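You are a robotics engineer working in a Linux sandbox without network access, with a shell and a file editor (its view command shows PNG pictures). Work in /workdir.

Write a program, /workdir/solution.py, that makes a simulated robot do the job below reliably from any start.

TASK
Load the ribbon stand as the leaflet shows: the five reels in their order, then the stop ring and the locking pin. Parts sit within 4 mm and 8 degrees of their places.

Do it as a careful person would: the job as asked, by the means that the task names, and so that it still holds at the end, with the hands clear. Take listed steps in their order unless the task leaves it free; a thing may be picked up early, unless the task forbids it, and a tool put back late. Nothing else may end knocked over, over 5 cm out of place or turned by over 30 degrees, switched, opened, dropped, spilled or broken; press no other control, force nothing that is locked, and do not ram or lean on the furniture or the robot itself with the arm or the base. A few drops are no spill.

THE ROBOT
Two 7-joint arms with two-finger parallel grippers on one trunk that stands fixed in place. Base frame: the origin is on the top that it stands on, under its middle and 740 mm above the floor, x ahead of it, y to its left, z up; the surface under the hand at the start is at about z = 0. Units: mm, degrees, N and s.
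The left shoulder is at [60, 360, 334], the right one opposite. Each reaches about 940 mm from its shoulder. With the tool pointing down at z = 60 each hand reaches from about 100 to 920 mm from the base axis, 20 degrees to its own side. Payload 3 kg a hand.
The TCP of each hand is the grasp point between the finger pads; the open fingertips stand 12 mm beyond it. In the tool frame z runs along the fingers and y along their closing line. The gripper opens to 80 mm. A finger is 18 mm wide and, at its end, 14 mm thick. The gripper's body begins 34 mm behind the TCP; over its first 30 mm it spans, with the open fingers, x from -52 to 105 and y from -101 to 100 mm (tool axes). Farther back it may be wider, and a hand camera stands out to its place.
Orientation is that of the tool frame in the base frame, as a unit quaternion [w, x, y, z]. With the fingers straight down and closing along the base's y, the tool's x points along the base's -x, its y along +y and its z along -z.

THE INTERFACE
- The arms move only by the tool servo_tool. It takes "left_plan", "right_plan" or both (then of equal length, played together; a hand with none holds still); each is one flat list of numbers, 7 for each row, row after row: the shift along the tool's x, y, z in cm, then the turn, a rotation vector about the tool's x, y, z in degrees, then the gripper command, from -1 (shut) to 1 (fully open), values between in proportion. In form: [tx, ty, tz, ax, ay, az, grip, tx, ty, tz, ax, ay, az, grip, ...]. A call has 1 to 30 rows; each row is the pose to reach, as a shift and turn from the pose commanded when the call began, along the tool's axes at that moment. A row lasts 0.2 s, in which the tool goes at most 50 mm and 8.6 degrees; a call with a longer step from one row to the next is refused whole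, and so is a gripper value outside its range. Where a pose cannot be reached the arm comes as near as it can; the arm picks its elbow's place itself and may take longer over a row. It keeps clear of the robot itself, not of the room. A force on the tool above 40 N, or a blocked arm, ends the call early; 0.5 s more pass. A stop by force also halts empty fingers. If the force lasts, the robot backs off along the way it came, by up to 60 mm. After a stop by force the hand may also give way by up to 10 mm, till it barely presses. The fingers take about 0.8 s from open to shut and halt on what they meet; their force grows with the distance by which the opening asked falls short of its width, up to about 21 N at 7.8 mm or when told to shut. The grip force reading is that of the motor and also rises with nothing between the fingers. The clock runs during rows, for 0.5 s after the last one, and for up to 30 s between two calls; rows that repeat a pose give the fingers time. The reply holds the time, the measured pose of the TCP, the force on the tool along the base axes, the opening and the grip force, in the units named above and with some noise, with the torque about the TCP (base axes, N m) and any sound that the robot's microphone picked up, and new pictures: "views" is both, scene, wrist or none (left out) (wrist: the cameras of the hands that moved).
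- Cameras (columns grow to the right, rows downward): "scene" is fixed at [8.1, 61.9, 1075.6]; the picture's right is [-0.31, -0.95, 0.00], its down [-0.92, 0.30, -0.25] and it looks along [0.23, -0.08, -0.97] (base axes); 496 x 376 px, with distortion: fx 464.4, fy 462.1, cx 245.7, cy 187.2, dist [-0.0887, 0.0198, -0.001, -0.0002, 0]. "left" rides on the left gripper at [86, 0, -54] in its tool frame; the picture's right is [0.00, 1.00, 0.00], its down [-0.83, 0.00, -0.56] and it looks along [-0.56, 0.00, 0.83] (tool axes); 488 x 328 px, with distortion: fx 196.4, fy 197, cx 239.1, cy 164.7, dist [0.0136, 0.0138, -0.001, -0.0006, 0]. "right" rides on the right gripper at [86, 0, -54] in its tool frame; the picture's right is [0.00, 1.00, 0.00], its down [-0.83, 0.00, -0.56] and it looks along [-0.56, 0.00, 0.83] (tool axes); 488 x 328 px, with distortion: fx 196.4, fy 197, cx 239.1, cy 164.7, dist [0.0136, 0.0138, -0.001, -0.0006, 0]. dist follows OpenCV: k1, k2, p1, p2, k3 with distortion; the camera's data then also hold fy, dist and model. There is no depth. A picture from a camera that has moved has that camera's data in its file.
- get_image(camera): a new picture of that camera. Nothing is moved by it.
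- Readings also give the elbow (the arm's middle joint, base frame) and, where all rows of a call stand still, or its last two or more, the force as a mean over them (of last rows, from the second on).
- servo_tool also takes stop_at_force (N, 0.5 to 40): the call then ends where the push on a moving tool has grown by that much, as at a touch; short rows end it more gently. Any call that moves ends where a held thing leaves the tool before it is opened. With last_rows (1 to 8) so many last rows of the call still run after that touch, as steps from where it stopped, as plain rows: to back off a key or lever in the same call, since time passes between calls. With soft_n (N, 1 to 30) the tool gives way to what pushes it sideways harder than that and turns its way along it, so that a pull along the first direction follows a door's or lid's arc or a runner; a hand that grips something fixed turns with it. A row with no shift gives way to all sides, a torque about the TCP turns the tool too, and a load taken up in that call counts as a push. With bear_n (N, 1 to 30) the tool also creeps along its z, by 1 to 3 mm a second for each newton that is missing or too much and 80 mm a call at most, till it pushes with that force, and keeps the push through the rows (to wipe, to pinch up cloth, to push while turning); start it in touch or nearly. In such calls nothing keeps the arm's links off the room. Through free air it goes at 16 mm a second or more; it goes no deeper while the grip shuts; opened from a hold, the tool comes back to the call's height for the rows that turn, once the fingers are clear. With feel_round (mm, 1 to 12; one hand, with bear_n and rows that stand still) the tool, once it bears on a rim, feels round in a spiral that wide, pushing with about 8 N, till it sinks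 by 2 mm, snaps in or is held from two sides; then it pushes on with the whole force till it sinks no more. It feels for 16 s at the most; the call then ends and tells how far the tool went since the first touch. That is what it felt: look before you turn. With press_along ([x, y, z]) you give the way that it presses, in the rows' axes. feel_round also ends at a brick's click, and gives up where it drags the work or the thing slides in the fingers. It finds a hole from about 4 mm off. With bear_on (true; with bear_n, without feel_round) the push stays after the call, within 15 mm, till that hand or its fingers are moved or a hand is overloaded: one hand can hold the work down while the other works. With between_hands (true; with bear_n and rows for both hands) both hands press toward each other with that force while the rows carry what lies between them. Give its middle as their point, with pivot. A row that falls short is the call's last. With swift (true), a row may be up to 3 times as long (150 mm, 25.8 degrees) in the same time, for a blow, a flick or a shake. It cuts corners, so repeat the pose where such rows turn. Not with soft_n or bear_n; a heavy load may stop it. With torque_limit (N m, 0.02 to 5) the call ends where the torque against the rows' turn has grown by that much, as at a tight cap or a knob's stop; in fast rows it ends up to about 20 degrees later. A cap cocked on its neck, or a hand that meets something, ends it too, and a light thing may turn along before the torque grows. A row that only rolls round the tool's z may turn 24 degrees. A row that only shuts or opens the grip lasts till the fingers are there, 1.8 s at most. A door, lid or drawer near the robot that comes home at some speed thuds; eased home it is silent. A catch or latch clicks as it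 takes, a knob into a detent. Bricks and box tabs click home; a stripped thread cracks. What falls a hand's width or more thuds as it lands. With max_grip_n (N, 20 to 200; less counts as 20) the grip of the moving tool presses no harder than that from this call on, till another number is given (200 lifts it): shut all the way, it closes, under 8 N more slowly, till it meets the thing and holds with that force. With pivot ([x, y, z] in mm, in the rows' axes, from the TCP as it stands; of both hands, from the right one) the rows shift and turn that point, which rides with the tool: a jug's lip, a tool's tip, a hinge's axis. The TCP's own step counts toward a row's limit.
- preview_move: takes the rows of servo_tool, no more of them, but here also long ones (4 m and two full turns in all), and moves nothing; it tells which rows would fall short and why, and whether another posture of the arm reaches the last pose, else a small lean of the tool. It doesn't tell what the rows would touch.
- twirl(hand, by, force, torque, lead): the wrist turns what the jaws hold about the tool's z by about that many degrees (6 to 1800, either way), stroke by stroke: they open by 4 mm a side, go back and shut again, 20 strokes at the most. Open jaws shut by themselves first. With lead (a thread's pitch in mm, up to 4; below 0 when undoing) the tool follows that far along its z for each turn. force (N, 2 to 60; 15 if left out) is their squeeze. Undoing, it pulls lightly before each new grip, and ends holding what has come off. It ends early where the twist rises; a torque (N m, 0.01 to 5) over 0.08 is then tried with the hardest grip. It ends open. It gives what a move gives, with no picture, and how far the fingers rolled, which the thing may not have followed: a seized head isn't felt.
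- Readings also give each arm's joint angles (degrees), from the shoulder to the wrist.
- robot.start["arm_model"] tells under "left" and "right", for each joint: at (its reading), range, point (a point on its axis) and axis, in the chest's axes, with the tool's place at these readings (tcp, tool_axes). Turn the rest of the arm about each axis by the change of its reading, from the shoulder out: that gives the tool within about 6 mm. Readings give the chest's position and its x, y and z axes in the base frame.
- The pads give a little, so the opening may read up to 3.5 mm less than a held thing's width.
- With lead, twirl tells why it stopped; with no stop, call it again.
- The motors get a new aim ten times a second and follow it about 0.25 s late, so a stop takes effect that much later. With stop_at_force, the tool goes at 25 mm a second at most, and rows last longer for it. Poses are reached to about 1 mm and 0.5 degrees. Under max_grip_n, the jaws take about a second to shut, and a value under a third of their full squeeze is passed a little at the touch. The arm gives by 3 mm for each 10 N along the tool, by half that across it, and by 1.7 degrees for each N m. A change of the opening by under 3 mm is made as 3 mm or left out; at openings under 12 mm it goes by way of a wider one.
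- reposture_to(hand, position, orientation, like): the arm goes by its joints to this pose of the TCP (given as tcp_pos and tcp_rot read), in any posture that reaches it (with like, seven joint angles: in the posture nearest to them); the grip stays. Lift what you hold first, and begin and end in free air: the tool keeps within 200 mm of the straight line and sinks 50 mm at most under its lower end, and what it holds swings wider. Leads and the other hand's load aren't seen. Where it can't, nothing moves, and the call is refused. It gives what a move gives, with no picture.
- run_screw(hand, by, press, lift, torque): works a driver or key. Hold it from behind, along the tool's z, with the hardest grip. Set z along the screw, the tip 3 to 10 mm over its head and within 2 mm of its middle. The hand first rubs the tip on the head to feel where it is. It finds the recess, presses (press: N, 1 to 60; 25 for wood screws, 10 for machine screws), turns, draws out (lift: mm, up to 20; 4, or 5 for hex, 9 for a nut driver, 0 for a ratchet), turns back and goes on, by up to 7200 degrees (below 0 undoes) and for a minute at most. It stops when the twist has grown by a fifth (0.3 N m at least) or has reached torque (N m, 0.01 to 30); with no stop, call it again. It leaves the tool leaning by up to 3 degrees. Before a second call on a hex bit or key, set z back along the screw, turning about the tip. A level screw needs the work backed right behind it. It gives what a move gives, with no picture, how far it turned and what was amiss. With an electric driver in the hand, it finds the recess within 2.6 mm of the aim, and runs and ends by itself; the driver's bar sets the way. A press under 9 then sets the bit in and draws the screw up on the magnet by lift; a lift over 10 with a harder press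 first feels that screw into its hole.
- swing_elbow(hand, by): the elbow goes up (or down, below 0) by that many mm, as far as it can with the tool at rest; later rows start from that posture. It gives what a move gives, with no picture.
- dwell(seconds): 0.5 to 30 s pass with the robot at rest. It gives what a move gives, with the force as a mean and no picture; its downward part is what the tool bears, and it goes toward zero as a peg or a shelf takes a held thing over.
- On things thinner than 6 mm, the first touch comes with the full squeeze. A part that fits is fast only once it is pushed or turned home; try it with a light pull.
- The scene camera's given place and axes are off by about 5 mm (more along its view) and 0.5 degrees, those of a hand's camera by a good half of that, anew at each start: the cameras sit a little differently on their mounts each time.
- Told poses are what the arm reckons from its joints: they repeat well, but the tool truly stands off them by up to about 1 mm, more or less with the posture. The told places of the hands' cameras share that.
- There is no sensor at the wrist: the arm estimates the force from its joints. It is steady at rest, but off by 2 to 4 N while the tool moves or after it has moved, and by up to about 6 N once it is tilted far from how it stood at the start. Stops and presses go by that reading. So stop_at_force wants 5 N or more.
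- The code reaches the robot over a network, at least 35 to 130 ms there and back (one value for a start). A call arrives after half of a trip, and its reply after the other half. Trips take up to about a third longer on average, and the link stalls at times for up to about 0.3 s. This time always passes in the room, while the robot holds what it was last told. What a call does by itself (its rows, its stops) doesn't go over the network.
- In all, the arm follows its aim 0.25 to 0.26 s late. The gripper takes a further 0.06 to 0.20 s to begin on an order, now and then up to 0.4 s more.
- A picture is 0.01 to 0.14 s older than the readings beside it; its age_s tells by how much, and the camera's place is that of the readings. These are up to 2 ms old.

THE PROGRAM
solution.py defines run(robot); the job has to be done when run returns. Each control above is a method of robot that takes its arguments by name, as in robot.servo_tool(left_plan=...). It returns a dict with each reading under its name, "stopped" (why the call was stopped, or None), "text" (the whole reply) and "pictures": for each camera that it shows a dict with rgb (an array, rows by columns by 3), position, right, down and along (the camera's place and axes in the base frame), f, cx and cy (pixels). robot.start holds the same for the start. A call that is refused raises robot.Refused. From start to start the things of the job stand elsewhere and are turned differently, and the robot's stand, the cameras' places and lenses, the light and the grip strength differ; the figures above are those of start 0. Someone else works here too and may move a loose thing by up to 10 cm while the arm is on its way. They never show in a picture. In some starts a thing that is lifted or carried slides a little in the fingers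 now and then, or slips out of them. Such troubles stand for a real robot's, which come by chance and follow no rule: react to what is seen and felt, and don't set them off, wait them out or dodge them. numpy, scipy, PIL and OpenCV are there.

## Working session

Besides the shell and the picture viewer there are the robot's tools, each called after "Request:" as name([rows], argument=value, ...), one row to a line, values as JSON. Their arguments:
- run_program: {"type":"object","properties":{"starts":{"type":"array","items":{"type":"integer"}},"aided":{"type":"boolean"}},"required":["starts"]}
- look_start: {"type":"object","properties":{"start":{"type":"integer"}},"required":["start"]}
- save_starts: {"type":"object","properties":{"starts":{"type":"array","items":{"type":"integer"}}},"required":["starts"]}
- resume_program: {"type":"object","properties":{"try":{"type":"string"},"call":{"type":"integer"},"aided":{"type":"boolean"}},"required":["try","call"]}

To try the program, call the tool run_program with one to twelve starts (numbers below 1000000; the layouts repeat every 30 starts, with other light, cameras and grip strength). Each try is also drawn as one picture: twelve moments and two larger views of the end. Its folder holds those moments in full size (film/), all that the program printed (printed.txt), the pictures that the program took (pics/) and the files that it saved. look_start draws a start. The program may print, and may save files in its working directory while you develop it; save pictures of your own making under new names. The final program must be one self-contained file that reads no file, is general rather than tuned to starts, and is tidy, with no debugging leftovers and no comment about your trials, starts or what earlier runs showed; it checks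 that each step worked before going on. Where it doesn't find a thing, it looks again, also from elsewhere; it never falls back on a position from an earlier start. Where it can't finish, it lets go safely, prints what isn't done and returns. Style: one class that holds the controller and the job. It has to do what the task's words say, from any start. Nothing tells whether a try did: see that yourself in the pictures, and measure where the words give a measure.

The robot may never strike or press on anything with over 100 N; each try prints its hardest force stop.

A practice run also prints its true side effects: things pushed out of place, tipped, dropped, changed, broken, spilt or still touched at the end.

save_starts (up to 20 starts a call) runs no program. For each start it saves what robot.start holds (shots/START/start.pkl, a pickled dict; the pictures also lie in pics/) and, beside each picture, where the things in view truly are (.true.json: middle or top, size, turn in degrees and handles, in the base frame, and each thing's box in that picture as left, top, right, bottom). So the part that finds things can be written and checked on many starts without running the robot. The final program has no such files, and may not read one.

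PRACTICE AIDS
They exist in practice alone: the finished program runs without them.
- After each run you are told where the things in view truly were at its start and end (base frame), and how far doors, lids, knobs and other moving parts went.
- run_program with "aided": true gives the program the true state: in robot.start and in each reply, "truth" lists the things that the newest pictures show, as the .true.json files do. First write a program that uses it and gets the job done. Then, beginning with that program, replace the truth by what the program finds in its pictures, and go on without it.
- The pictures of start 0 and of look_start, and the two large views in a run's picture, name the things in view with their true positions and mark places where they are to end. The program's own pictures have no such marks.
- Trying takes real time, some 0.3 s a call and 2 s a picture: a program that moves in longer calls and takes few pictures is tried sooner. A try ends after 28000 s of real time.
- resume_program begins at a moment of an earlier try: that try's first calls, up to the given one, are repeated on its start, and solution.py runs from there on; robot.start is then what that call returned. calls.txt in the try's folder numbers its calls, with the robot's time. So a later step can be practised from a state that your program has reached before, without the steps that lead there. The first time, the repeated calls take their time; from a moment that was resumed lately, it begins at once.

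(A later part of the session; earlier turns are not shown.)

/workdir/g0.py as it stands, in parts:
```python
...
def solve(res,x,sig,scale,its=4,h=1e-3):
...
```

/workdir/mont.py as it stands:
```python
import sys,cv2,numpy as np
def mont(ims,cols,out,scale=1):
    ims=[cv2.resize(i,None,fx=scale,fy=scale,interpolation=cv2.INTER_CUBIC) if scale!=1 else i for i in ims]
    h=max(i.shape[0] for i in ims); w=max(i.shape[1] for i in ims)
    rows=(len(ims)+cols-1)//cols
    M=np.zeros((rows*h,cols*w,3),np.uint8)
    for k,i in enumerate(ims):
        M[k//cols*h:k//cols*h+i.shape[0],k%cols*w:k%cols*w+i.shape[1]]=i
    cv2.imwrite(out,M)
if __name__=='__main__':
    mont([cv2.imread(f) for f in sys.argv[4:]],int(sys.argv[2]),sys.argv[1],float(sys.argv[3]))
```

View /workdir/v/a.png

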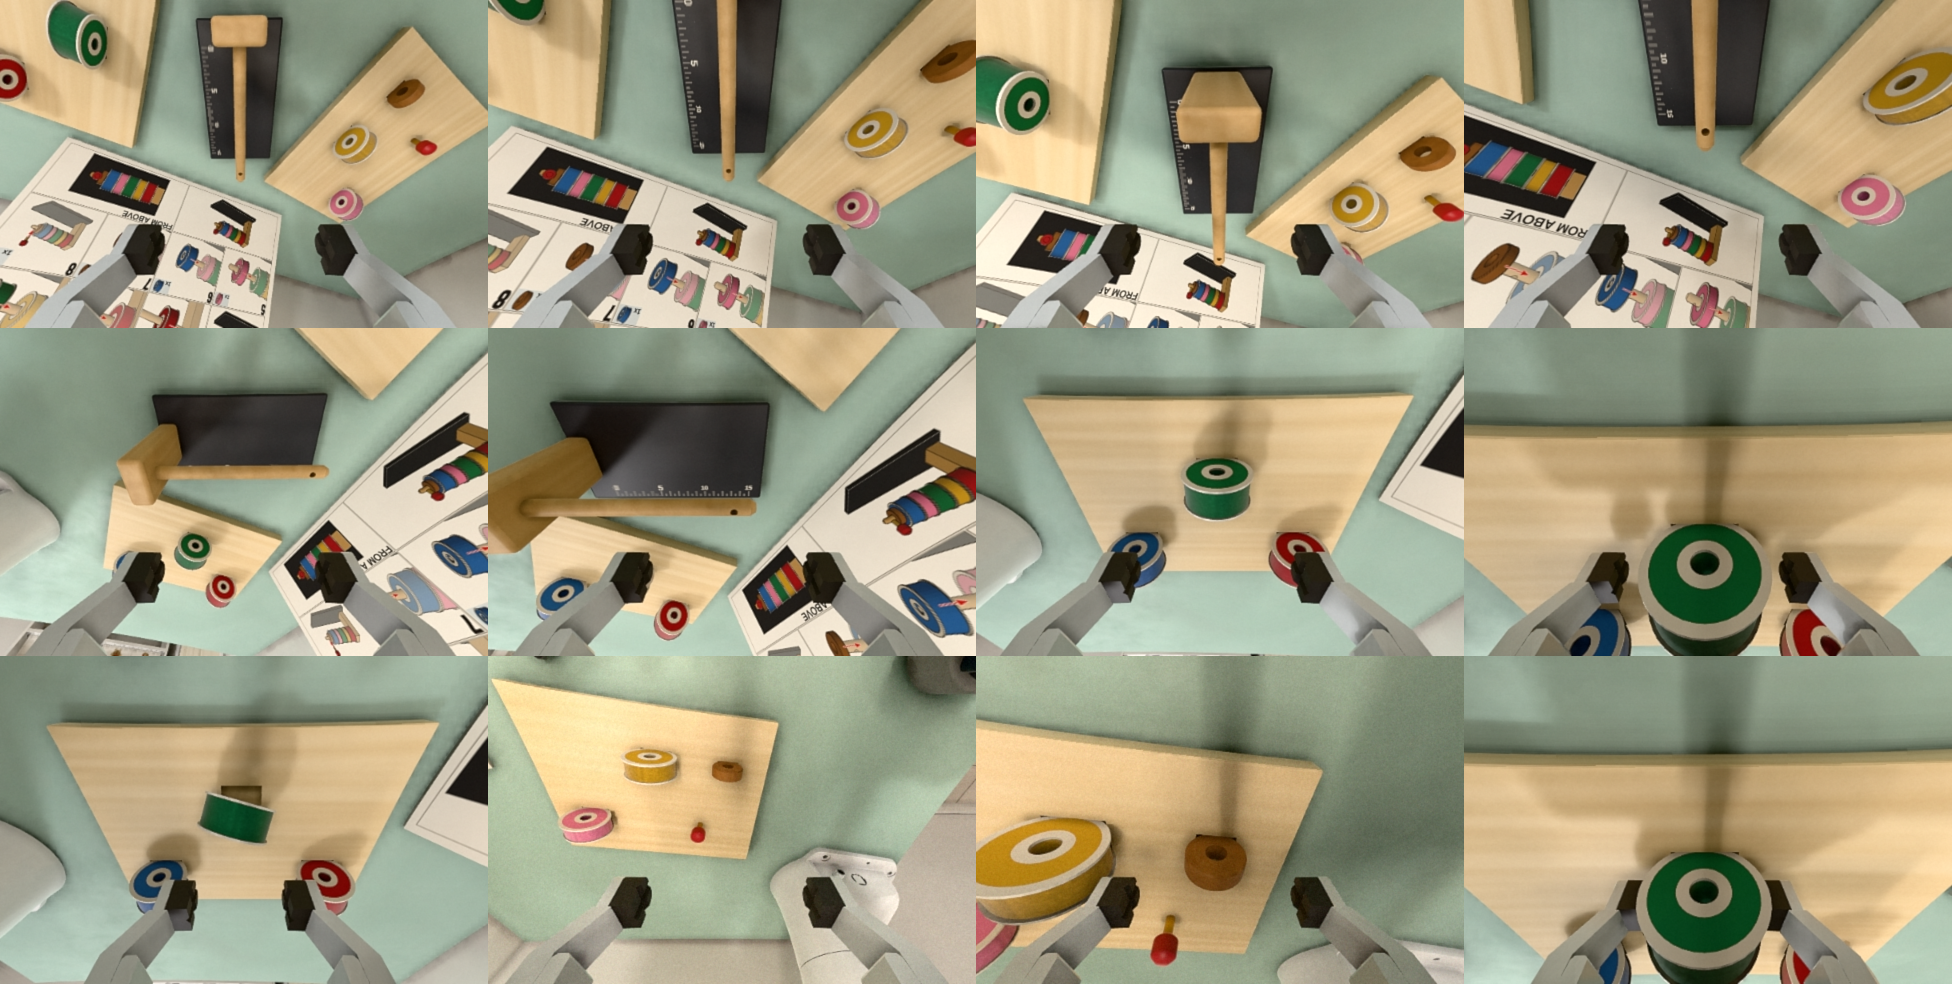

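View /workdir/v/b.png

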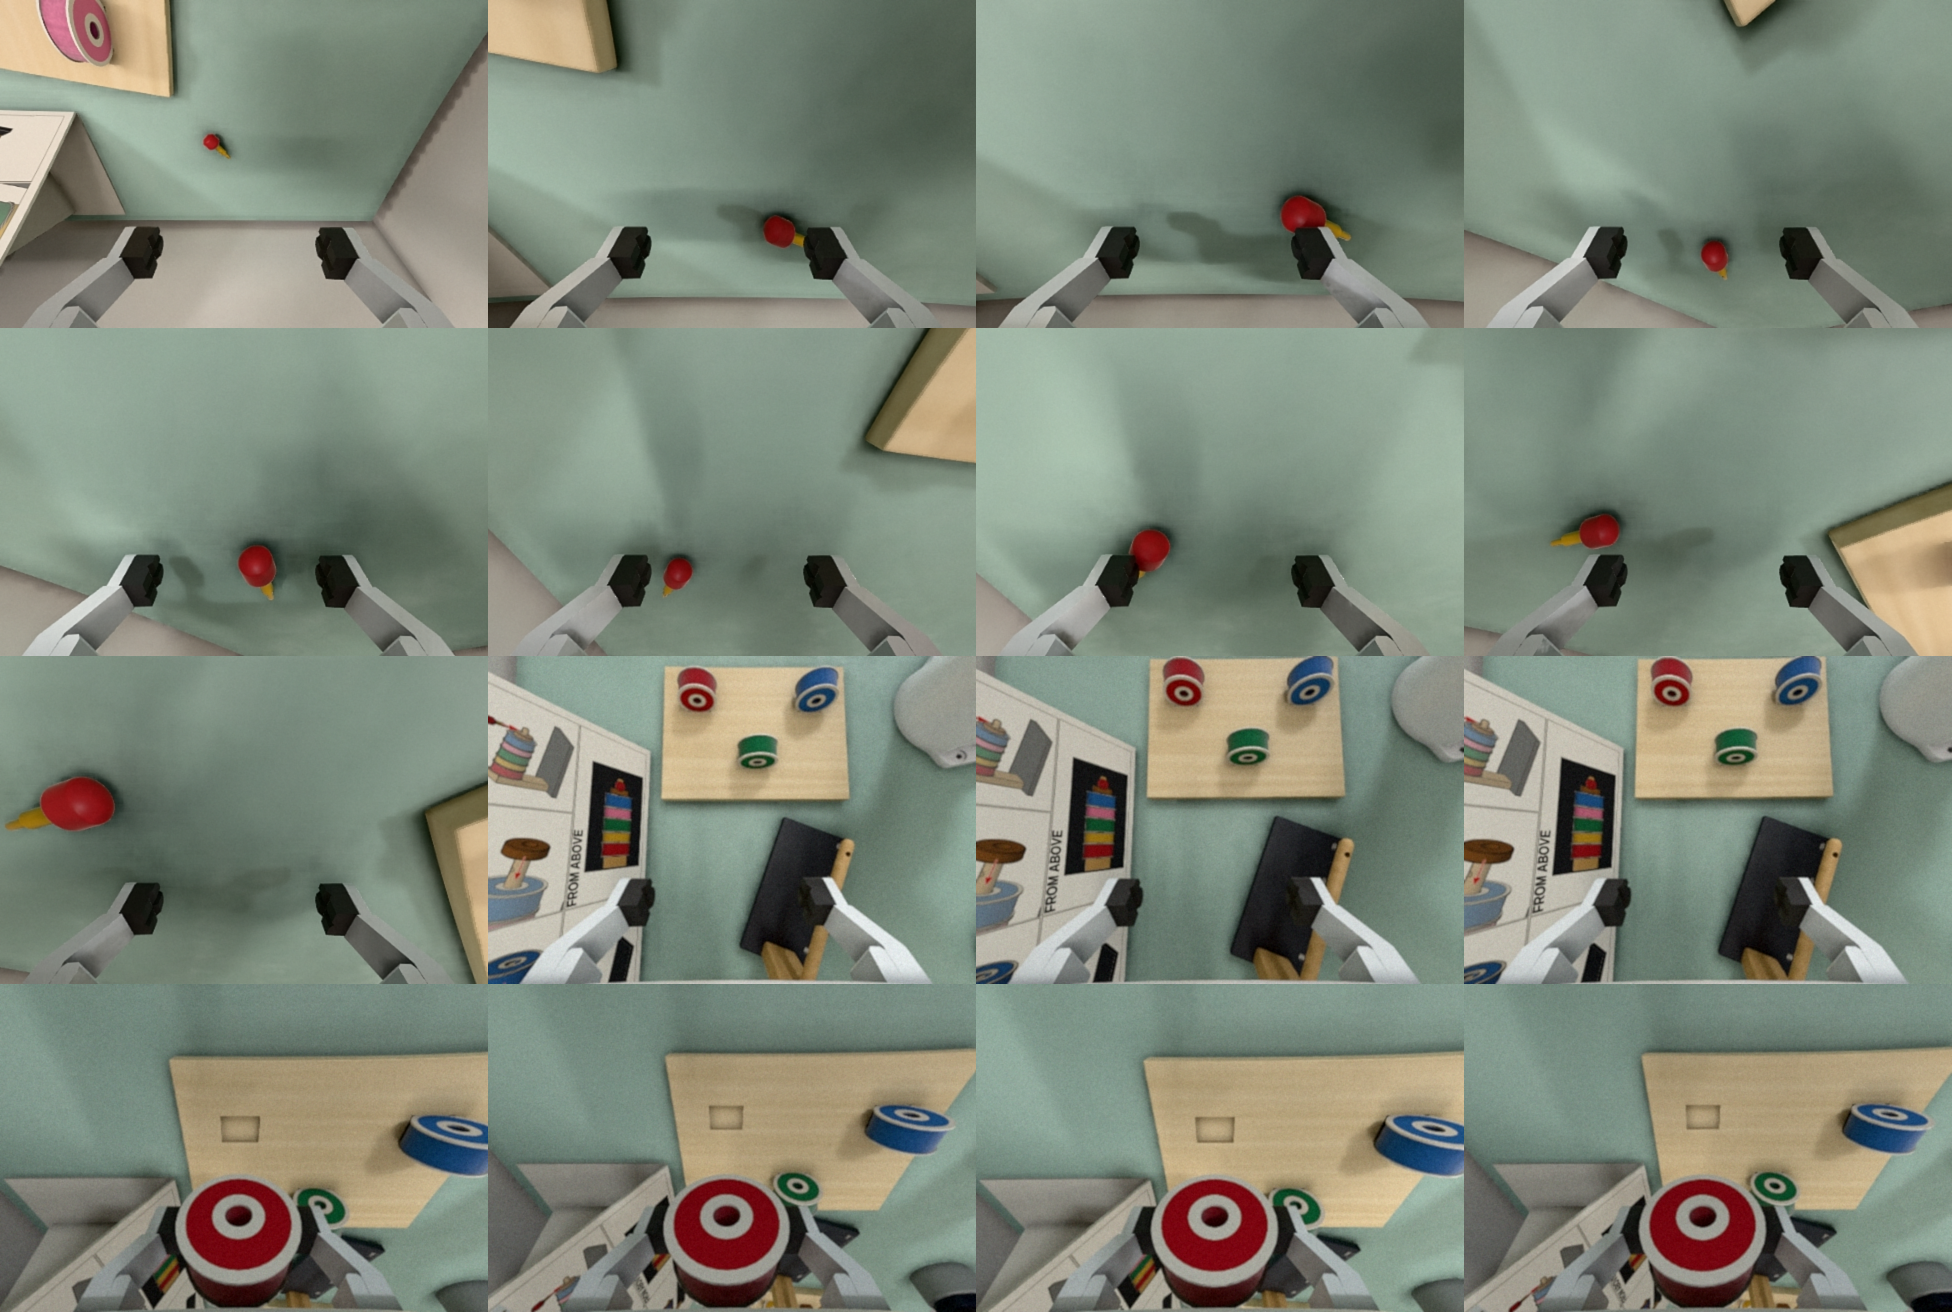

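```bash
cd /workdir; python3 - <<'E'
import json,glob,pickle,numpy as np
T={}
for s in range(30):
    th={}
    boards=[]
    for c in ('scene','left','right'):
        for t in json.load(open(f'shots/{s}/pics/000_{c}.true.json'))['things']:
            if t['name']=='parts board':
                if not any(np.allclose(b['centre'],t['centre']) for b in boards): boards.append(t)
            else: th[t['name']]=t
    th['boards']=boards; T[s]=th
    f=lambda n:(tuple(int(v) for v in th[n]['centre'])+(int(th[n]['yaw']),th[n]['tilt'])) if n in th else None
    print(s,len(th),len(boards),'st',f('ribbon stand'),'pin',f('locking pin'),'ring',f('stop ring'),'blue',f('blue ribbon reel'),'leaf',f('stand leaflet'))
pickle.dump(T,open('truth30.pkl','wb'))
E
python3 mont.py v/a.png 4 1 $(for s in 1 3 8 13 17 20 22 27 10 14 18 26; do echo shots/$s/pics/000_scene.png; done)
```

```text
0 10 2 st (373, -66, 59, 35, 0) pin (447, 275, 10, -90, 90) ring (250, 110, 30, 180, 90) blue (275, -364, 39, -180, 90) leaf (615, -80, 133, -90, 0)
1 9 1 st (280, -90, 59, -41, 0) pin (474, 230, 10, 4, 90) ring None blue (268, -387, 39, -176, 90) leaf (615, -80, 133, -90, 0)
2 10 1 st (332, -67, 59, 28, 0) pin (258, 207, 28, -96, 0) ring (218, 121, 30, 174, 90) blue (265, -352, 39, -177, 90) leaf (609, -78, 133, -89, 0)
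3 10 1 st (323, -116, 59, -155, 0) pin (285, 278, 10, -61, 90) ring (190, 60, 30, 177, 90) blue (218, -410, 39, 180, 90) leaf (559, -96, 133, -91, 0)
4 10 1 st (280, -95, 59, 156, 0) pin (466, 238, 10, 171, 90) ring (239, 90, 30, -175, 90) blue (257, -365, 39, 177, 90) leaf (615, -80, 133, -90, 0)
5 10 0 st (323, -86, 59, 158, 0) pin (425, -33, 10, -160, 90) ring (242, 91, 30, -165, 90) blue (259, -394, 39, -173, 90) leaf (615, -80, 133, -90, 0)
6 10 0 st (313, -93, 59, 167, 0) pin (370, 38, 10, -94, 90) ring (212, 119, 30, -180, 90) blue (265, -392, 39, -176, 90) leaf (615, -94, 133, -90, 0)
7 10 0 st (367, -135, 59, -98, 0) pin (277, 227, 10, -96, 90) ring (200, 60, 30, -180, 90) blue (219, -432, 39, 178, 90) leaf (565, -130, 133, -90, 0)
8 10 2 st (302, -107, 59, 158, 0) pin (317, -27, 10, 89, 90) ring (246, 114, 30, -173, 90) blue (265, -389, 39, -174, 90) leaf (609, -74, 133, -91, 0)
9 10 2 st (274, -94, 59, -3, 0) pin (349, 260, 10, -146, 90) ring (230, 38, 30, -177, 90) blue (261, -410, 39, 174, 90) leaf (615, -130, 133, -90, 0)
10 10 1 st (231, -93, 59, 146, 0) pin (310, 370, 10, 86, 90) ring (227, 101, 30, -177, 90) blue (269, -383, 39, -177, 90) leaf (615, -80, 133, -90, 0)
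11 10 2 st (284, -74, 59, 15, 0) pin (269, 211, 28, -95, 0) ring (232, 124, 30, 175, 90) blue (260, -357, 39, 180, 90) leaf (603, -83, 133, -90, 0)
12 10 2 st (360, -45, 59, 156, 0) pin (264, 254, 28, -78, 0) ring (254, 160, 30, -168, 90) blue (262, -342, 39, -175, 90) leaf (608, -22, 133, -91, 0)
13 10 1 st (316, -68, 59, -18, 0) pin (423, 202, 10, 80, 90) ring (314, 91, 30, -90, 90) blue (219, -371, 39, 179, 90) leaf (565, -80, 133, -90, 0)
14 10 0 st (369, -45, 59, -175, 0) pin (261, 406, 10, 1, 90) ring (250, 110, 30, 180, 90) blue (268, -389, 39, -177, 90) leaf (616, -103, 133, -91, 0)
15 10 1 st (277, -45, 59, 145, 0) pin (265, 244, 28, -97, 0) ring (224, 158, 30, 173, 90) blue (260, -324, 39, 172, 90) leaf (615, -30, 133, -90, 0)
16 10 1 st (280, -78, 59, -145, 0) pin (506, 331, 10, -51, 90) ring (233, 123, 30, 176, 90) blue (261, -378, 39, 175, 90) leaf (613, -83, 133, -91, 0)
17 10 1 st (351, 8, 59, 25, 0) pin (480, 147, 8, -65, 78) ring (229, 207, 30, 179, 90) blue (272, -271, 39, -176, 90) leaf (615, 20, 133, -90, 0)
18 10 2 st (365, -119, 59, -96, 0) pin (271, 330, 10, 93, 90) ring (252, 57, 30, -180, 90) blue (262, -432, 39, -171, 90) leaf (611, -133, 133, -91, 0)
19 10 2 st (257, -136, 59, 152, 0) pin (481, 103, 10, 170, 90) ring (247, 40, 30, -171, 90) blue (266, -407, 39, 176, 90) leaf (615, -130, 133, -90, 0)
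20 10 1 st (264, -88, 59, 22, 0) pin (494, 87, 10, -114, 90) ring (245, 131, 30, 171, 90) blue (257, -370, 39, -173, 90) leaf (615, -80, 133, -90, 0)
21 10 2 st (342, -34, 59, 42, 0) pin (489, 250, 10, 180, 90) ring (254, 157, 30, -177, 90) blue (260, -339, 39, -173, 90) leaf (609, -30, 133, -89, 0)
22 10 1 st (249, -21, 59, -10, 0) pin (284, 30, 16, -30, 112) ring (192, 160, 30, -174, 90) blue (222, -329, 39, 179, 90) leaf (565, -30, 133, -90, 0)
23 10 1 st (320, -82, 59, 16, 0) pin (268, 212, 28, -93, 0) ring (234, 124, 30, 177, 90) blue (256, -381, 39, 177, 90) leaf (608, -97, 133, -91, 0)
24 10 2 st (291, -87, 59, -165, 0) pin (317, 397, 10, 8, 90) ring (251, 91, 30, -168, 90) blue (268, -389, 39, -176, 90) leaf (615, -72, 133, -90, 0)
25 10 1 st (298, -79, 59, -110, 0) pin (567, 309, 10, 133, 90) ring (245, 139, 30, 171, 90) blue (272, -364, 39, -180, 90) leaf (615, -80, 133, -90, 0)
26 10 1 st (285, -69, 59, 7, 0) pin (291, 410, 10, 175, 90) ring (233, 115, 30, 180, 90) blue (268, -357, 39, 178, 90) leaf (615, -80, 133, -90, 0)
27 10 2 st (197, -127, 59, 139, 0) pin (508, 271, 10, 130, 90) ring (170, 71, 30, 175, 90) blue (215, -403, 39, 179, 90) leaf (562, -170, 133, -91, 0)
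28 10 2 st (328, -154, 59, -178, 0) pin (211, 142, 28, -100, 0) ring (166, 59, 30, 170, 90) blue (214, -402, 39, 177, 90) leaf (565, -141, 133, -89, 0)
29 10 2 st (244, -60, 59, 160, 0) pin (266, 188, 28, -89, 0) ring (237, 97, 30, -179, 90) blue (259, -341, 39, 174, 90) leaf (615, -80, 133, -90, 0)
```

View /workdir/v/a.png

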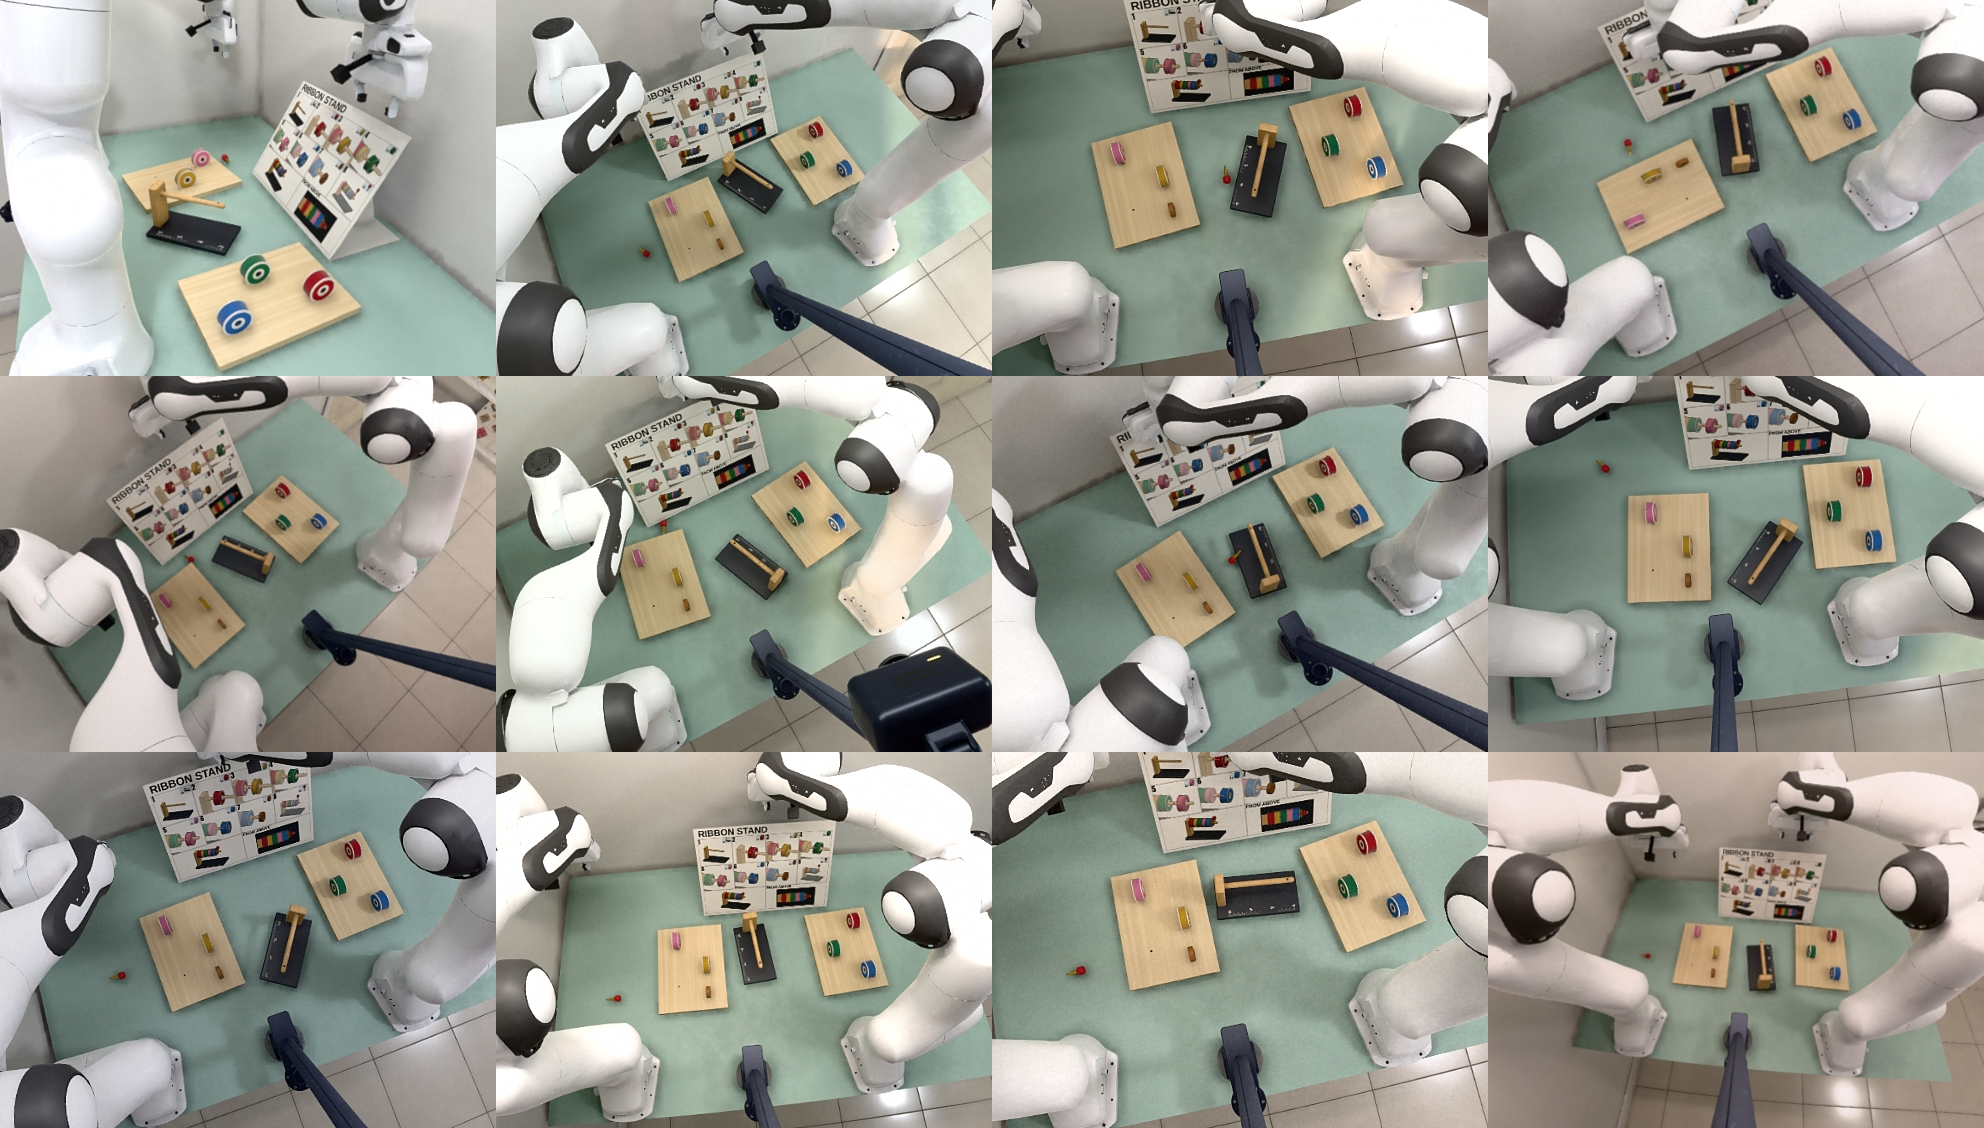

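```bash
mkdir -p /workdir/src; cd /workdir/src
cat > a_space.py <<'E'
"""Load the ribbon stand: five reels in the leaflet's order, the stop ring, the locking pin.

The hand cameras find each thing by fitting a model of it to colours and edges. Grips and
arm postures are chosen against a model of the room. Units are mm, degrees and N.
"""
import itertools
from types import SimpleNamespace as Record

import cv2
import numpy as np
from scipy.spatial.transform import Rotation

inv = np.linalg.inv
norm = np.linalg.norm


# ---------------------------------------------------------------- frames and solids

def nudge(step):
    """The frame(s) for a shift and a rotation vector, six numbers each."""
    step = np.asarray(step, float)
    frame = np.zeros(step.shape[:-1] + (4, 4))
    spin = Rotation.from_rotvec(step[..., 3:].reshape(-1, 3), degrees=True)
    frame[..., :3, :3] = spin.as_matrix().reshape(step.shape[:-1] + (3, 3))
    frame[..., :3, 3] = step[..., :3]
    frame[..., 3, 3] = 1
    return frame


def step_between(start, end):
    """The shift and rotation vector from start to end, in the axes of start."""
    frame = inv(start) @ end
    spin = Rotation.from_matrix(frame[..., :3, :3].reshape(-1, 3, 3)).as_rotvec(degrees=True)
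    return np.concatenate([frame[..., :3, 3], spin.reshape(frame.shape[:-2] + (3,))], -1)


def shift(x=0.0, y=0.0, z=0.0):
    frame = np.eye(4)
    frame[:3, 3] = x, y, z
    return frame


def turn(axis, degrees):
    frame = np.eye(4)
    i, j = {"x": (1, 2), "y": (2, 0), "z": (0, 1)}[axis]
    c, s = np.cos(np.radians(degrees)), np.sin(np.radians(degrees))
    frame[i, i], frame[i, j], frame[j, i], frame[j, j] = c, -s, s, c
    return frame


def carry(frame, points):
    return points @ frame[..., :3, :3].swapaxes(-1, -2) + frame[..., None, :3, 3]


def heading(frame):
    return np.degrees(np.arctan2(frame[1, 0], frame[0, 0]))


def levelled(frame):
    """The frame rolled about its x until its y is level."""
    rise = np.degrees(np.arcsin(np.clip(frame[2, 0], -1, 1)))
    return shift(*frame[:3, 3]) @ turn("z", heading(frame)) @ turn("y", -rise)


def raised(frame, height):
    return shift(z=max(0.0, height - frame[2, 3])) @ frame


def box(low, high):
    low, high = np.array(low, float), np.array(high, float)
    return Record(frame=shift(*(low + high) / 2), half=(high - low) / 2, round=False)


def drum(start, end, radius):
    """A cylinder along x."""
    return Record(frame=shift((start + end) / 2), half=np.array([(end - start) / 2, radius, radius]), round=True)


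def placed(frame, solids):
    return [Record(frame=frame @ s.frame, half=s.half, round=s.round) for s in solids]


def distance(solids, points):
    """Signed distance of each point from the nearest solid."""
    nearest = np.full(points.shape[:-1], np.inf)
    for solid in solids:
        x, y, z = np.moveaxis(np.abs((points - solid.frame[:3, 3]) @ solid.frame[:3, :3]), -1, 0)
        if solid.round:
            over = np.stack([x - solid.half[0], np.hypot(y, z) - solid.half[1]])
        else:
            over = np.stack([x - solid.half[0], y - solid.half[1], z - solid.half[2]])
        outside = np.sqrt((np.maximum(over, 0) ** 2).sum(0))
        nearest = np.minimum(nearest, outside + np.minimum(over.max(0), 0))
    return nearest


def first_hit(solids, eye, rays, shrink=0.0):
    """How many ray lengths from the eye each ray meets a solid."""
    nearest = np.full(rays.shape[:-1], np.inf)
    for solid in solids:
        half = solid.half - shrink
        origin = (eye - solid.frame[:3, 3]) @ solid.frame[:3, :3]
        way = np.moveaxis(rays @ solid.frame[:3, :3], -1, 0) + 1e-9
        middle = [-o / w for o, w in zip(origin, way)]
        span = [h / np.abs(w) for h, w in zip(half, way)]
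        if solid.round:
            square = way[1] ** 2 + way[2] ** 2
            mid = -(origin[1] * way[1] + origin[2] * way[2]) / square
            chord = mid ** 2 - (origin[1] ** 2 + origin[2] ** 2 - half[1] ** 2) / square
            middle[1:], span[1:] = [mid], [np.sign(chord) * np.sqrt(np.abs(chord))]
        enter = np.max(np.subtract(middle, span), 0)
        leave = np.min(np.add(middle, span), 0)
        nearest = np.minimum(nearest, np.where((enter < leave) & (enter > 0), enter, np.inf))
    return nearest


E
cat > b_shapes.py <<'E'
# ---------------------------------------------------------------- the things

TABLE, WOOD, BLACK, WHITE, RED, GOLD, GREEN, PINK, BLUE, BROWN, UNSEEN = range(11)
REELS = {"red": (RED, 26), "gold": (GOLD, 20), "green": (GREEN, 26), "pink": (PINK, 20), "blue": (BLUE, 26)}
POST_FACE, ROD_TIP, CROSS_HOLE = -76.0, 79.3, 64.3      # along the stand, from its middle
ROD_HEIGHT, ROD_RADIUS = 96.0, 6.1
PIN_SHOULDER, PIN_TIP = 24.0, 33.5                      # along the pin, from the middle of its head


def circle(count=48):
    angles = np.arange(count) * 2 * np.pi / count
    return np.c_[np.cos(angles), np.sin(angles)]


def oblong(width, height, across, upward):
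    corners = np.array([[1, -1], [1, 1], [-1, 1], [-1, -1], [1, -1]]) * [width / 2, height / 2]
    counts = (upward, across, upward, across)
    return np.concatenate([np.linspace(a, b, n, endpoint=False) for a, b, n in zip(corners, corners[1:], counts)])


def loft(section, profile, frame=np.eye(4)):
    """Sweep a section along x. A profile row is: x, scale, colour of the next band, its divisions."""
    bands = list(zip(profile, profile[1:]))
    rows = np.vstack([np.linspace(a[:2], b[:2], a[3], endpoint=False) for a, b in bands] + [profile[-1][:2]])
    along = np.broadcast_to(rows[:, None, :1], (len(rows), len(section), 1))
    here = carry(frame, np.concatenate([along, rows[:, None, 1:] * section], -1))
    there = np.roll(here, -1, 1)
    index = np.arange((len(rows) - 1) * len(section)).reshape(-1, len(section))
    return dict(
        centres=((here[:-1] + here[1:] + there[:-1] + there[1:]) / 4).reshape(-1, 3),
        areas=(np.cross(there[:-1] - here[1:], there[1:] - here[:-1]) / 2).reshape(-1, 3),
        colours=np.repeat([a[2] for a, _ in bands for _ in range(a[3])], len(section)),
        edges=np.vstack([np.stack([here[1:-1], there[1:-1]], 2), np.stack([there[:-1], there[1:]], 2)]).reshape(-1, 2, 3),
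        sides=np.vstack([np.stack([index[:-1], index[1:]], 2), np.stack([index, np.roll(index, -1, 1)], 2)]).reshape(-1, 2))


def thing(name, colour, meshes, solids, **facts):
    """A model: faces with outward area vectors, the edges between them, and evenly spread spots."""
    mesh = {key: np.concatenate([m[key] for m in meshes]) for key in meshes[0]}
    firsts = np.cumsum([0] + [len(m["centres"]) for m in meshes])
    mesh["sides"] = np.concatenate([m["sides"] + first for m, first in zip(meshes, firsts)])
    order = np.random.default_rng(0).permutation(np.flatnonzero(mesh["colours"] != UNSEEN))
    total = np.cumsum(norm(mesh["areas"][order], axis=1))
    spots = order[np.searchsorted(total, (np.arange(400) + 0.5) * total[-1] / 400)]
    return Record(name=name, colour=colour, solids=solids, spots=spots, pose=None, on_rod=False, **mesh, **facts)


def reel(name):
    colour, width = REELS[name]
    a, b = width / 2, width / 2 - 1.3
    profile = [(a, 6.4, UNSEEN, 1), (-a, 6.4, WHITE, 2), (-a, 12, colour, 3), (-a, 24, WHITE, 1), (-a, 28, WHITE, 1),
               (-b, 28, WHITE, 1), (-b, 27, colour, 6), (b, 27, WHITE, 1), (b, 28, WHITE, 1), (a, 28, WHITE, 1),
               (a, 24, colour, 3), (a, 12, WHITE, 2), (a, 6.4, UNSEEN, 1), (a - 0.01, 6.4)]
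    return thing(name + " reel", colour, [loft(circle(), profile)], [drum(-a, a, 27.4)], width=width, radius=28.0)


def stop_ring():
    profile = [(6, 6.4, UNSEEN, 1), (-6, 6.4, BROWN, 4), (-6, 18, BROWN, 4), (6, 18, BROWN, 4), (6, 6.4, UNSEEN, 1), (5.99, 6.4)]
    return thing("stop ring", BROWN, [loft(circle(), profile)], [drum(-6, 6, 18)], width=12, radius=18.0)


def locking_pin():
    dome = [(-5 - 7 * np.cos(a), 10 * np.sin(a), RED, 1) for a in np.radians(np.arange(0, 90, 15))]
    profile = dome + [(-5, 10, RED, 5), (5, 10, RED, 3), (5, 3.5, GOLD, 12), (PIN_SHOULDER, 3.5, GOLD, 1),
                      (PIN_SHOULDER, 1.9, GOLD, 6), (PIN_TIP, 1.9, GOLD, 1), (PIN_TIP, 0)]
    solids = [drum(-9.5, -5, 7.5), drum(-5, 5, 10), drum(5, PIN_SHOULDER, 3.5), drum(PIN_SHOULDER, PIN_TIP, 1.9)]
    return thing("locking pin", RED, [loft(circle(32), profile)], solids, width=10, radius=10.0)


def ribbon_stand():
    base = loft(oblong(104, 12, 14, 1), [(-98, 0, BLACK, 3), (-98, 1, BLACK, 24), (98, 1, BLACK, 3), (98, 0)], shift(z=6))
    post = loft(oblong(43, 106, 8, 16), [(-95, 0, WOOD, 4), (-95, 1, WOOD, 4), (POST_FACE, 1, WOOD, 4), (POST_FACE, 0)], shift(z=65))
    rod = loft(circle(), [(POST_FACE + 3, ROD_RADIUS, WOOD, 50), (ROD_TIP - 4.3, ROD_RADIUS, WOOD, 3),
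                          (ROD_TIP, 3.5, WOOD, 1), (ROD_TIP, 0)], shift(z=ROD_HEIGHT))
    hole = loft(circle(24), [(0, 2.8, WOOD, 1), (0, 2.35, UNSEEN, 1), (0, 0)],
                shift(CROSS_HOLE, 0, ROD_HEIGHT + ROD_RADIUS - 0.2) @ turn("y", -90))
    solids = [box((-98, -52, 0), (98, 52, 12)), box((-95, -21.5, 0), (POST_FACE, 21.5, 118))]
    solids += placed(shift(z=ROD_HEIGHT), [drum(POST_FACE, ROD_TIP - 3, ROD_RADIUS)])
    return thing("stand", BLACK, [base, post, rod, hole], solids)


def parts_board():
    slab = loft(oblong(210, 280, 20, 26), [(0, 0, UNSEEN, 1), (0, 1, WOOD, 1), (16, 1, WOOD, 12), (16, 0)],
                turn("z", 90) @ turn("y", -90) @ turn("x", 90))
    return thing("board", WOOD, [slab], [box((-140, -105, 0), (140, 105, 16))])


SHEET = turn("y", -55)      # in the leaflet's frame: x up the sheet from its lower edge, z out of it


def leaflet():
    sheet = loft(oblong(420, 322, 30, 24), [(-2, 1, UNSEEN, 1), (0, 1, WHITE, 12), (0, 0)], SHEET @ shift(161) @ turn("y", -90))
    solids = placed(SHEET, [box((0, -210, -30), (322, 210, 0))]) + [box((100, -210, 0), (190, 210, 135))]
    return thing("leaflet", WHITE, [sheet], solids)


E
cat > d_arm.py <<'E'
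# ---------------------------------------------------------------- the arms

DOWN = turn("x", 180)       # a tool that points down, with its camera on the side of +x


def hand_balls(opening):
    """Balls (x, y, z, radius) that cover the gripper and its camera, in the tool's frame."""
    balls = [(x, side * (opening / 2 + share * thick), z, 0)
             for z, thick in ((12, 14), (2, 14), (-8, 16), (-20, 21), (-32, 26))
             for x in (-9, 0, 9) for share in (0, 0.5, 1) for side in (-1, 1)]
    balls += [(x, y, -45, 15) for x in (-20, 0, 20) for y in np.linspace(-90, 90, 11)]
    balls += [(0, y, -72, 38) for y in np.linspace(-68, 68, 5)]
    balls += [(-42, 0, -55, 17), (-40, 0, -80, 20), (86, 0, -56, 24), (55, 0, -78, 26)]
    return np.array(balls, float)


def part_balls(part, frame):
    return np.c_[carry(frame, part.centres[part.spots[:120]]), np.zeros(120)]


def make_arm(model, chest):
    """Joint twists from the arm's model, and balls that cover its links."""
    axes = np.array(model["axis"]) @ chest[:3, :3].T
    axes /= norm(axes, axis=1, keepdims=True)
    points = carry(chest, np.array(model["point"]))
    tool = shift(*model["tcp"])
    tool[:3, :3] = Rotation.from_matrix(np.transpose(model["tool_axes"])).as_matrix()
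    tool = chest @ tool
    twists = np.zeros((7, 4, 4))
    twists[:, :3, :3] = np.cross(np.eye(3), axes[:, None])
    twists[:, :3, 3] = np.cross(points, axes)
    shoulder, elbow, wrist = points[1], points[3], points[5]
    forearm = axes[4] * np.sign(axes[4] @ (wrist - elbow))
    balls = [(1, shoulder + (points[2] - shoulder) * k, 75) for k in (0.45, 0.8)]
    balls += [(2, elbow + axes[3] * k, 70) for k in (-55, 0, 55)]
    balls += [(4, wrist - forearm * back + axes[5] * out, radius) for back, out, radius in
              ((370, 0, 72), (290, 0, 72), (220, 10, 70), (150, 55, 58), (75, 78, 56), (0, 78, 62), (0, 0, 64))]
    balls += [(5, tool[:3, 3] - tool[:3, 2] * back, 58) for back in (145, 200, 240)]
    links, centres, radii = map(np.array, zip(*balls))
    column = placed(shift(*shoulder[:2]) @ turn("y", -90), [drum(0, shoulder[2] + 70, 80)])
    foot = placed(shift(*shoulder[:2]), [box((-160, -100, 0), (20, 100, 140))])
    return Record(zero=np.array(model["at"]), limits=np.array(model["range"]).T, axes=axes, points=points, tool=tool,
                  twists=twists, links=links, centres=centres, radii=radii, base=column + foot)


def link_frames(arm, joints):
    angles = np.radians(joints - arm.zero)[..., None, None]
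    frames = np.eye(4) + np.sin(angles) * arm.twists + (1 - np.cos(angles)) * (arm.twists @ arm.twists)
    for k in range(1, 7):
        frames[..., k, :, :] = frames[..., k - 1, :, :] @ frames[..., k, :, :]
    return frames


def tool_at(arm, joints):
    return link_frames(arm, joints)[..., 6, :, :] @ arm.tool


def follow(arm, joints, goal, rounds):
    """Postures led to a tool pose by the least joint motion, and whether each got there."""
    for _ in range(rounds + 1):
        frames = link_frames(arm, joints)
        tool = frames[:, 6] @ arm.tool
        step = step_between(tool, goal).reshape(-1, 2, 3) * [[1 / 300], [np.pi / 180]]
        error = (step @ tool[:, :3, :3].swapaxes(1, 2)).reshape(-1, 6)
        size = norm(error, axis=1)
        axes = (frames[..., :3, :3] @ arm.axes[..., None])[..., 0]
        points = (frames[..., :3, :3] @ arm.points[..., None])[..., 0] + frames[..., :3, 3]
        effect = np.concatenate([np.cross(axes, tool[:, None, :3, 3] - points) / 300, axes], -1)
        push = np.linalg.solve(effect.swapaxes(1, 2) @ effect + 2e-3 * np.eye(6), error[..., None])
        change = np.degrees(effect @ push)[..., 0] / np.maximum(1, size / 0.5)[:, None]
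        joints = np.clip(joints + change, *arm.limits)
    return joints, size < 2e-3


def postures_along(arm, poses):
    """Joint tracks (track, step, joint) that run through the tool poses well inside the limits."""
    side = np.sign(arm.axes[0, 2])
    aim = side * np.degrees(np.arctan2(*(poses[0][:3, 3] - arm.points[0])[1::-1]))
    seeds = np.array([(aim + swing, lean, twist, 130, 0, 50, roll) for swing, twist in
                      ((0, 0), (-35, 35), (35, -35), (35, 35), (-35, -35), (-70, 70), (70, -70))
                      for lean in (-30, 25) for roll in (-160, -45, 70)], float)
    joints, there = follow(arm, seeds, poses[0], 16)
    joints = joints[there]
    track = joints[np.unique(np.round(joints / 12), axis=0, return_index=True)[1], None]
    for start, end in zip(poses[:1] + poses, poses):
        step = step_between(start, end)
        count = int(max(norm(step[:3]) / 35, norm(step[3:]) / 8)) + 1
        for k in range(1, count + 1):
            if not len(track):
                return track
            joints, there = follow(arm, track[:, -1], start @ nudge(step * k / count), 2)
            inside = np.all((joints > arm.limits[0] + 5) & (joints < arm.limits[1] - 5), 1)
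            track = np.concatenate([track, joints[:, None]], 1)[there & inside]
    return track


def arm_balls(arm, joints, extra):
    """Centres and radii of the links' balls, followed by extra balls that ride with the tool."""
    frames = link_frames(arm, joints)
    links = frames[..., arm.links, :, :]
    centres = (links[..., :3, :3] @ arm.centres[..., None])[..., 0] + links[..., :3, 3]
    riding = carry(frames[..., 6, :, :] @ arm.tool, extra[:, :3])
    return np.concatenate([centres, riding], -2), np.r_[arm.radii, extra[:, 3]]


def strain(arm, track):
    """How awkward each joint track is: near a limit, or with the elbow swung out."""
    room = np.minimum(track - arm.limits[0], arm.limits[1] - track).min((1, 2))
    return np.maximum(0, 20 - room) / 6 + (np.abs(track[..., 2]) + np.abs(track[..., 4])).max(1) / 90


E
```

```text
(no output)
```

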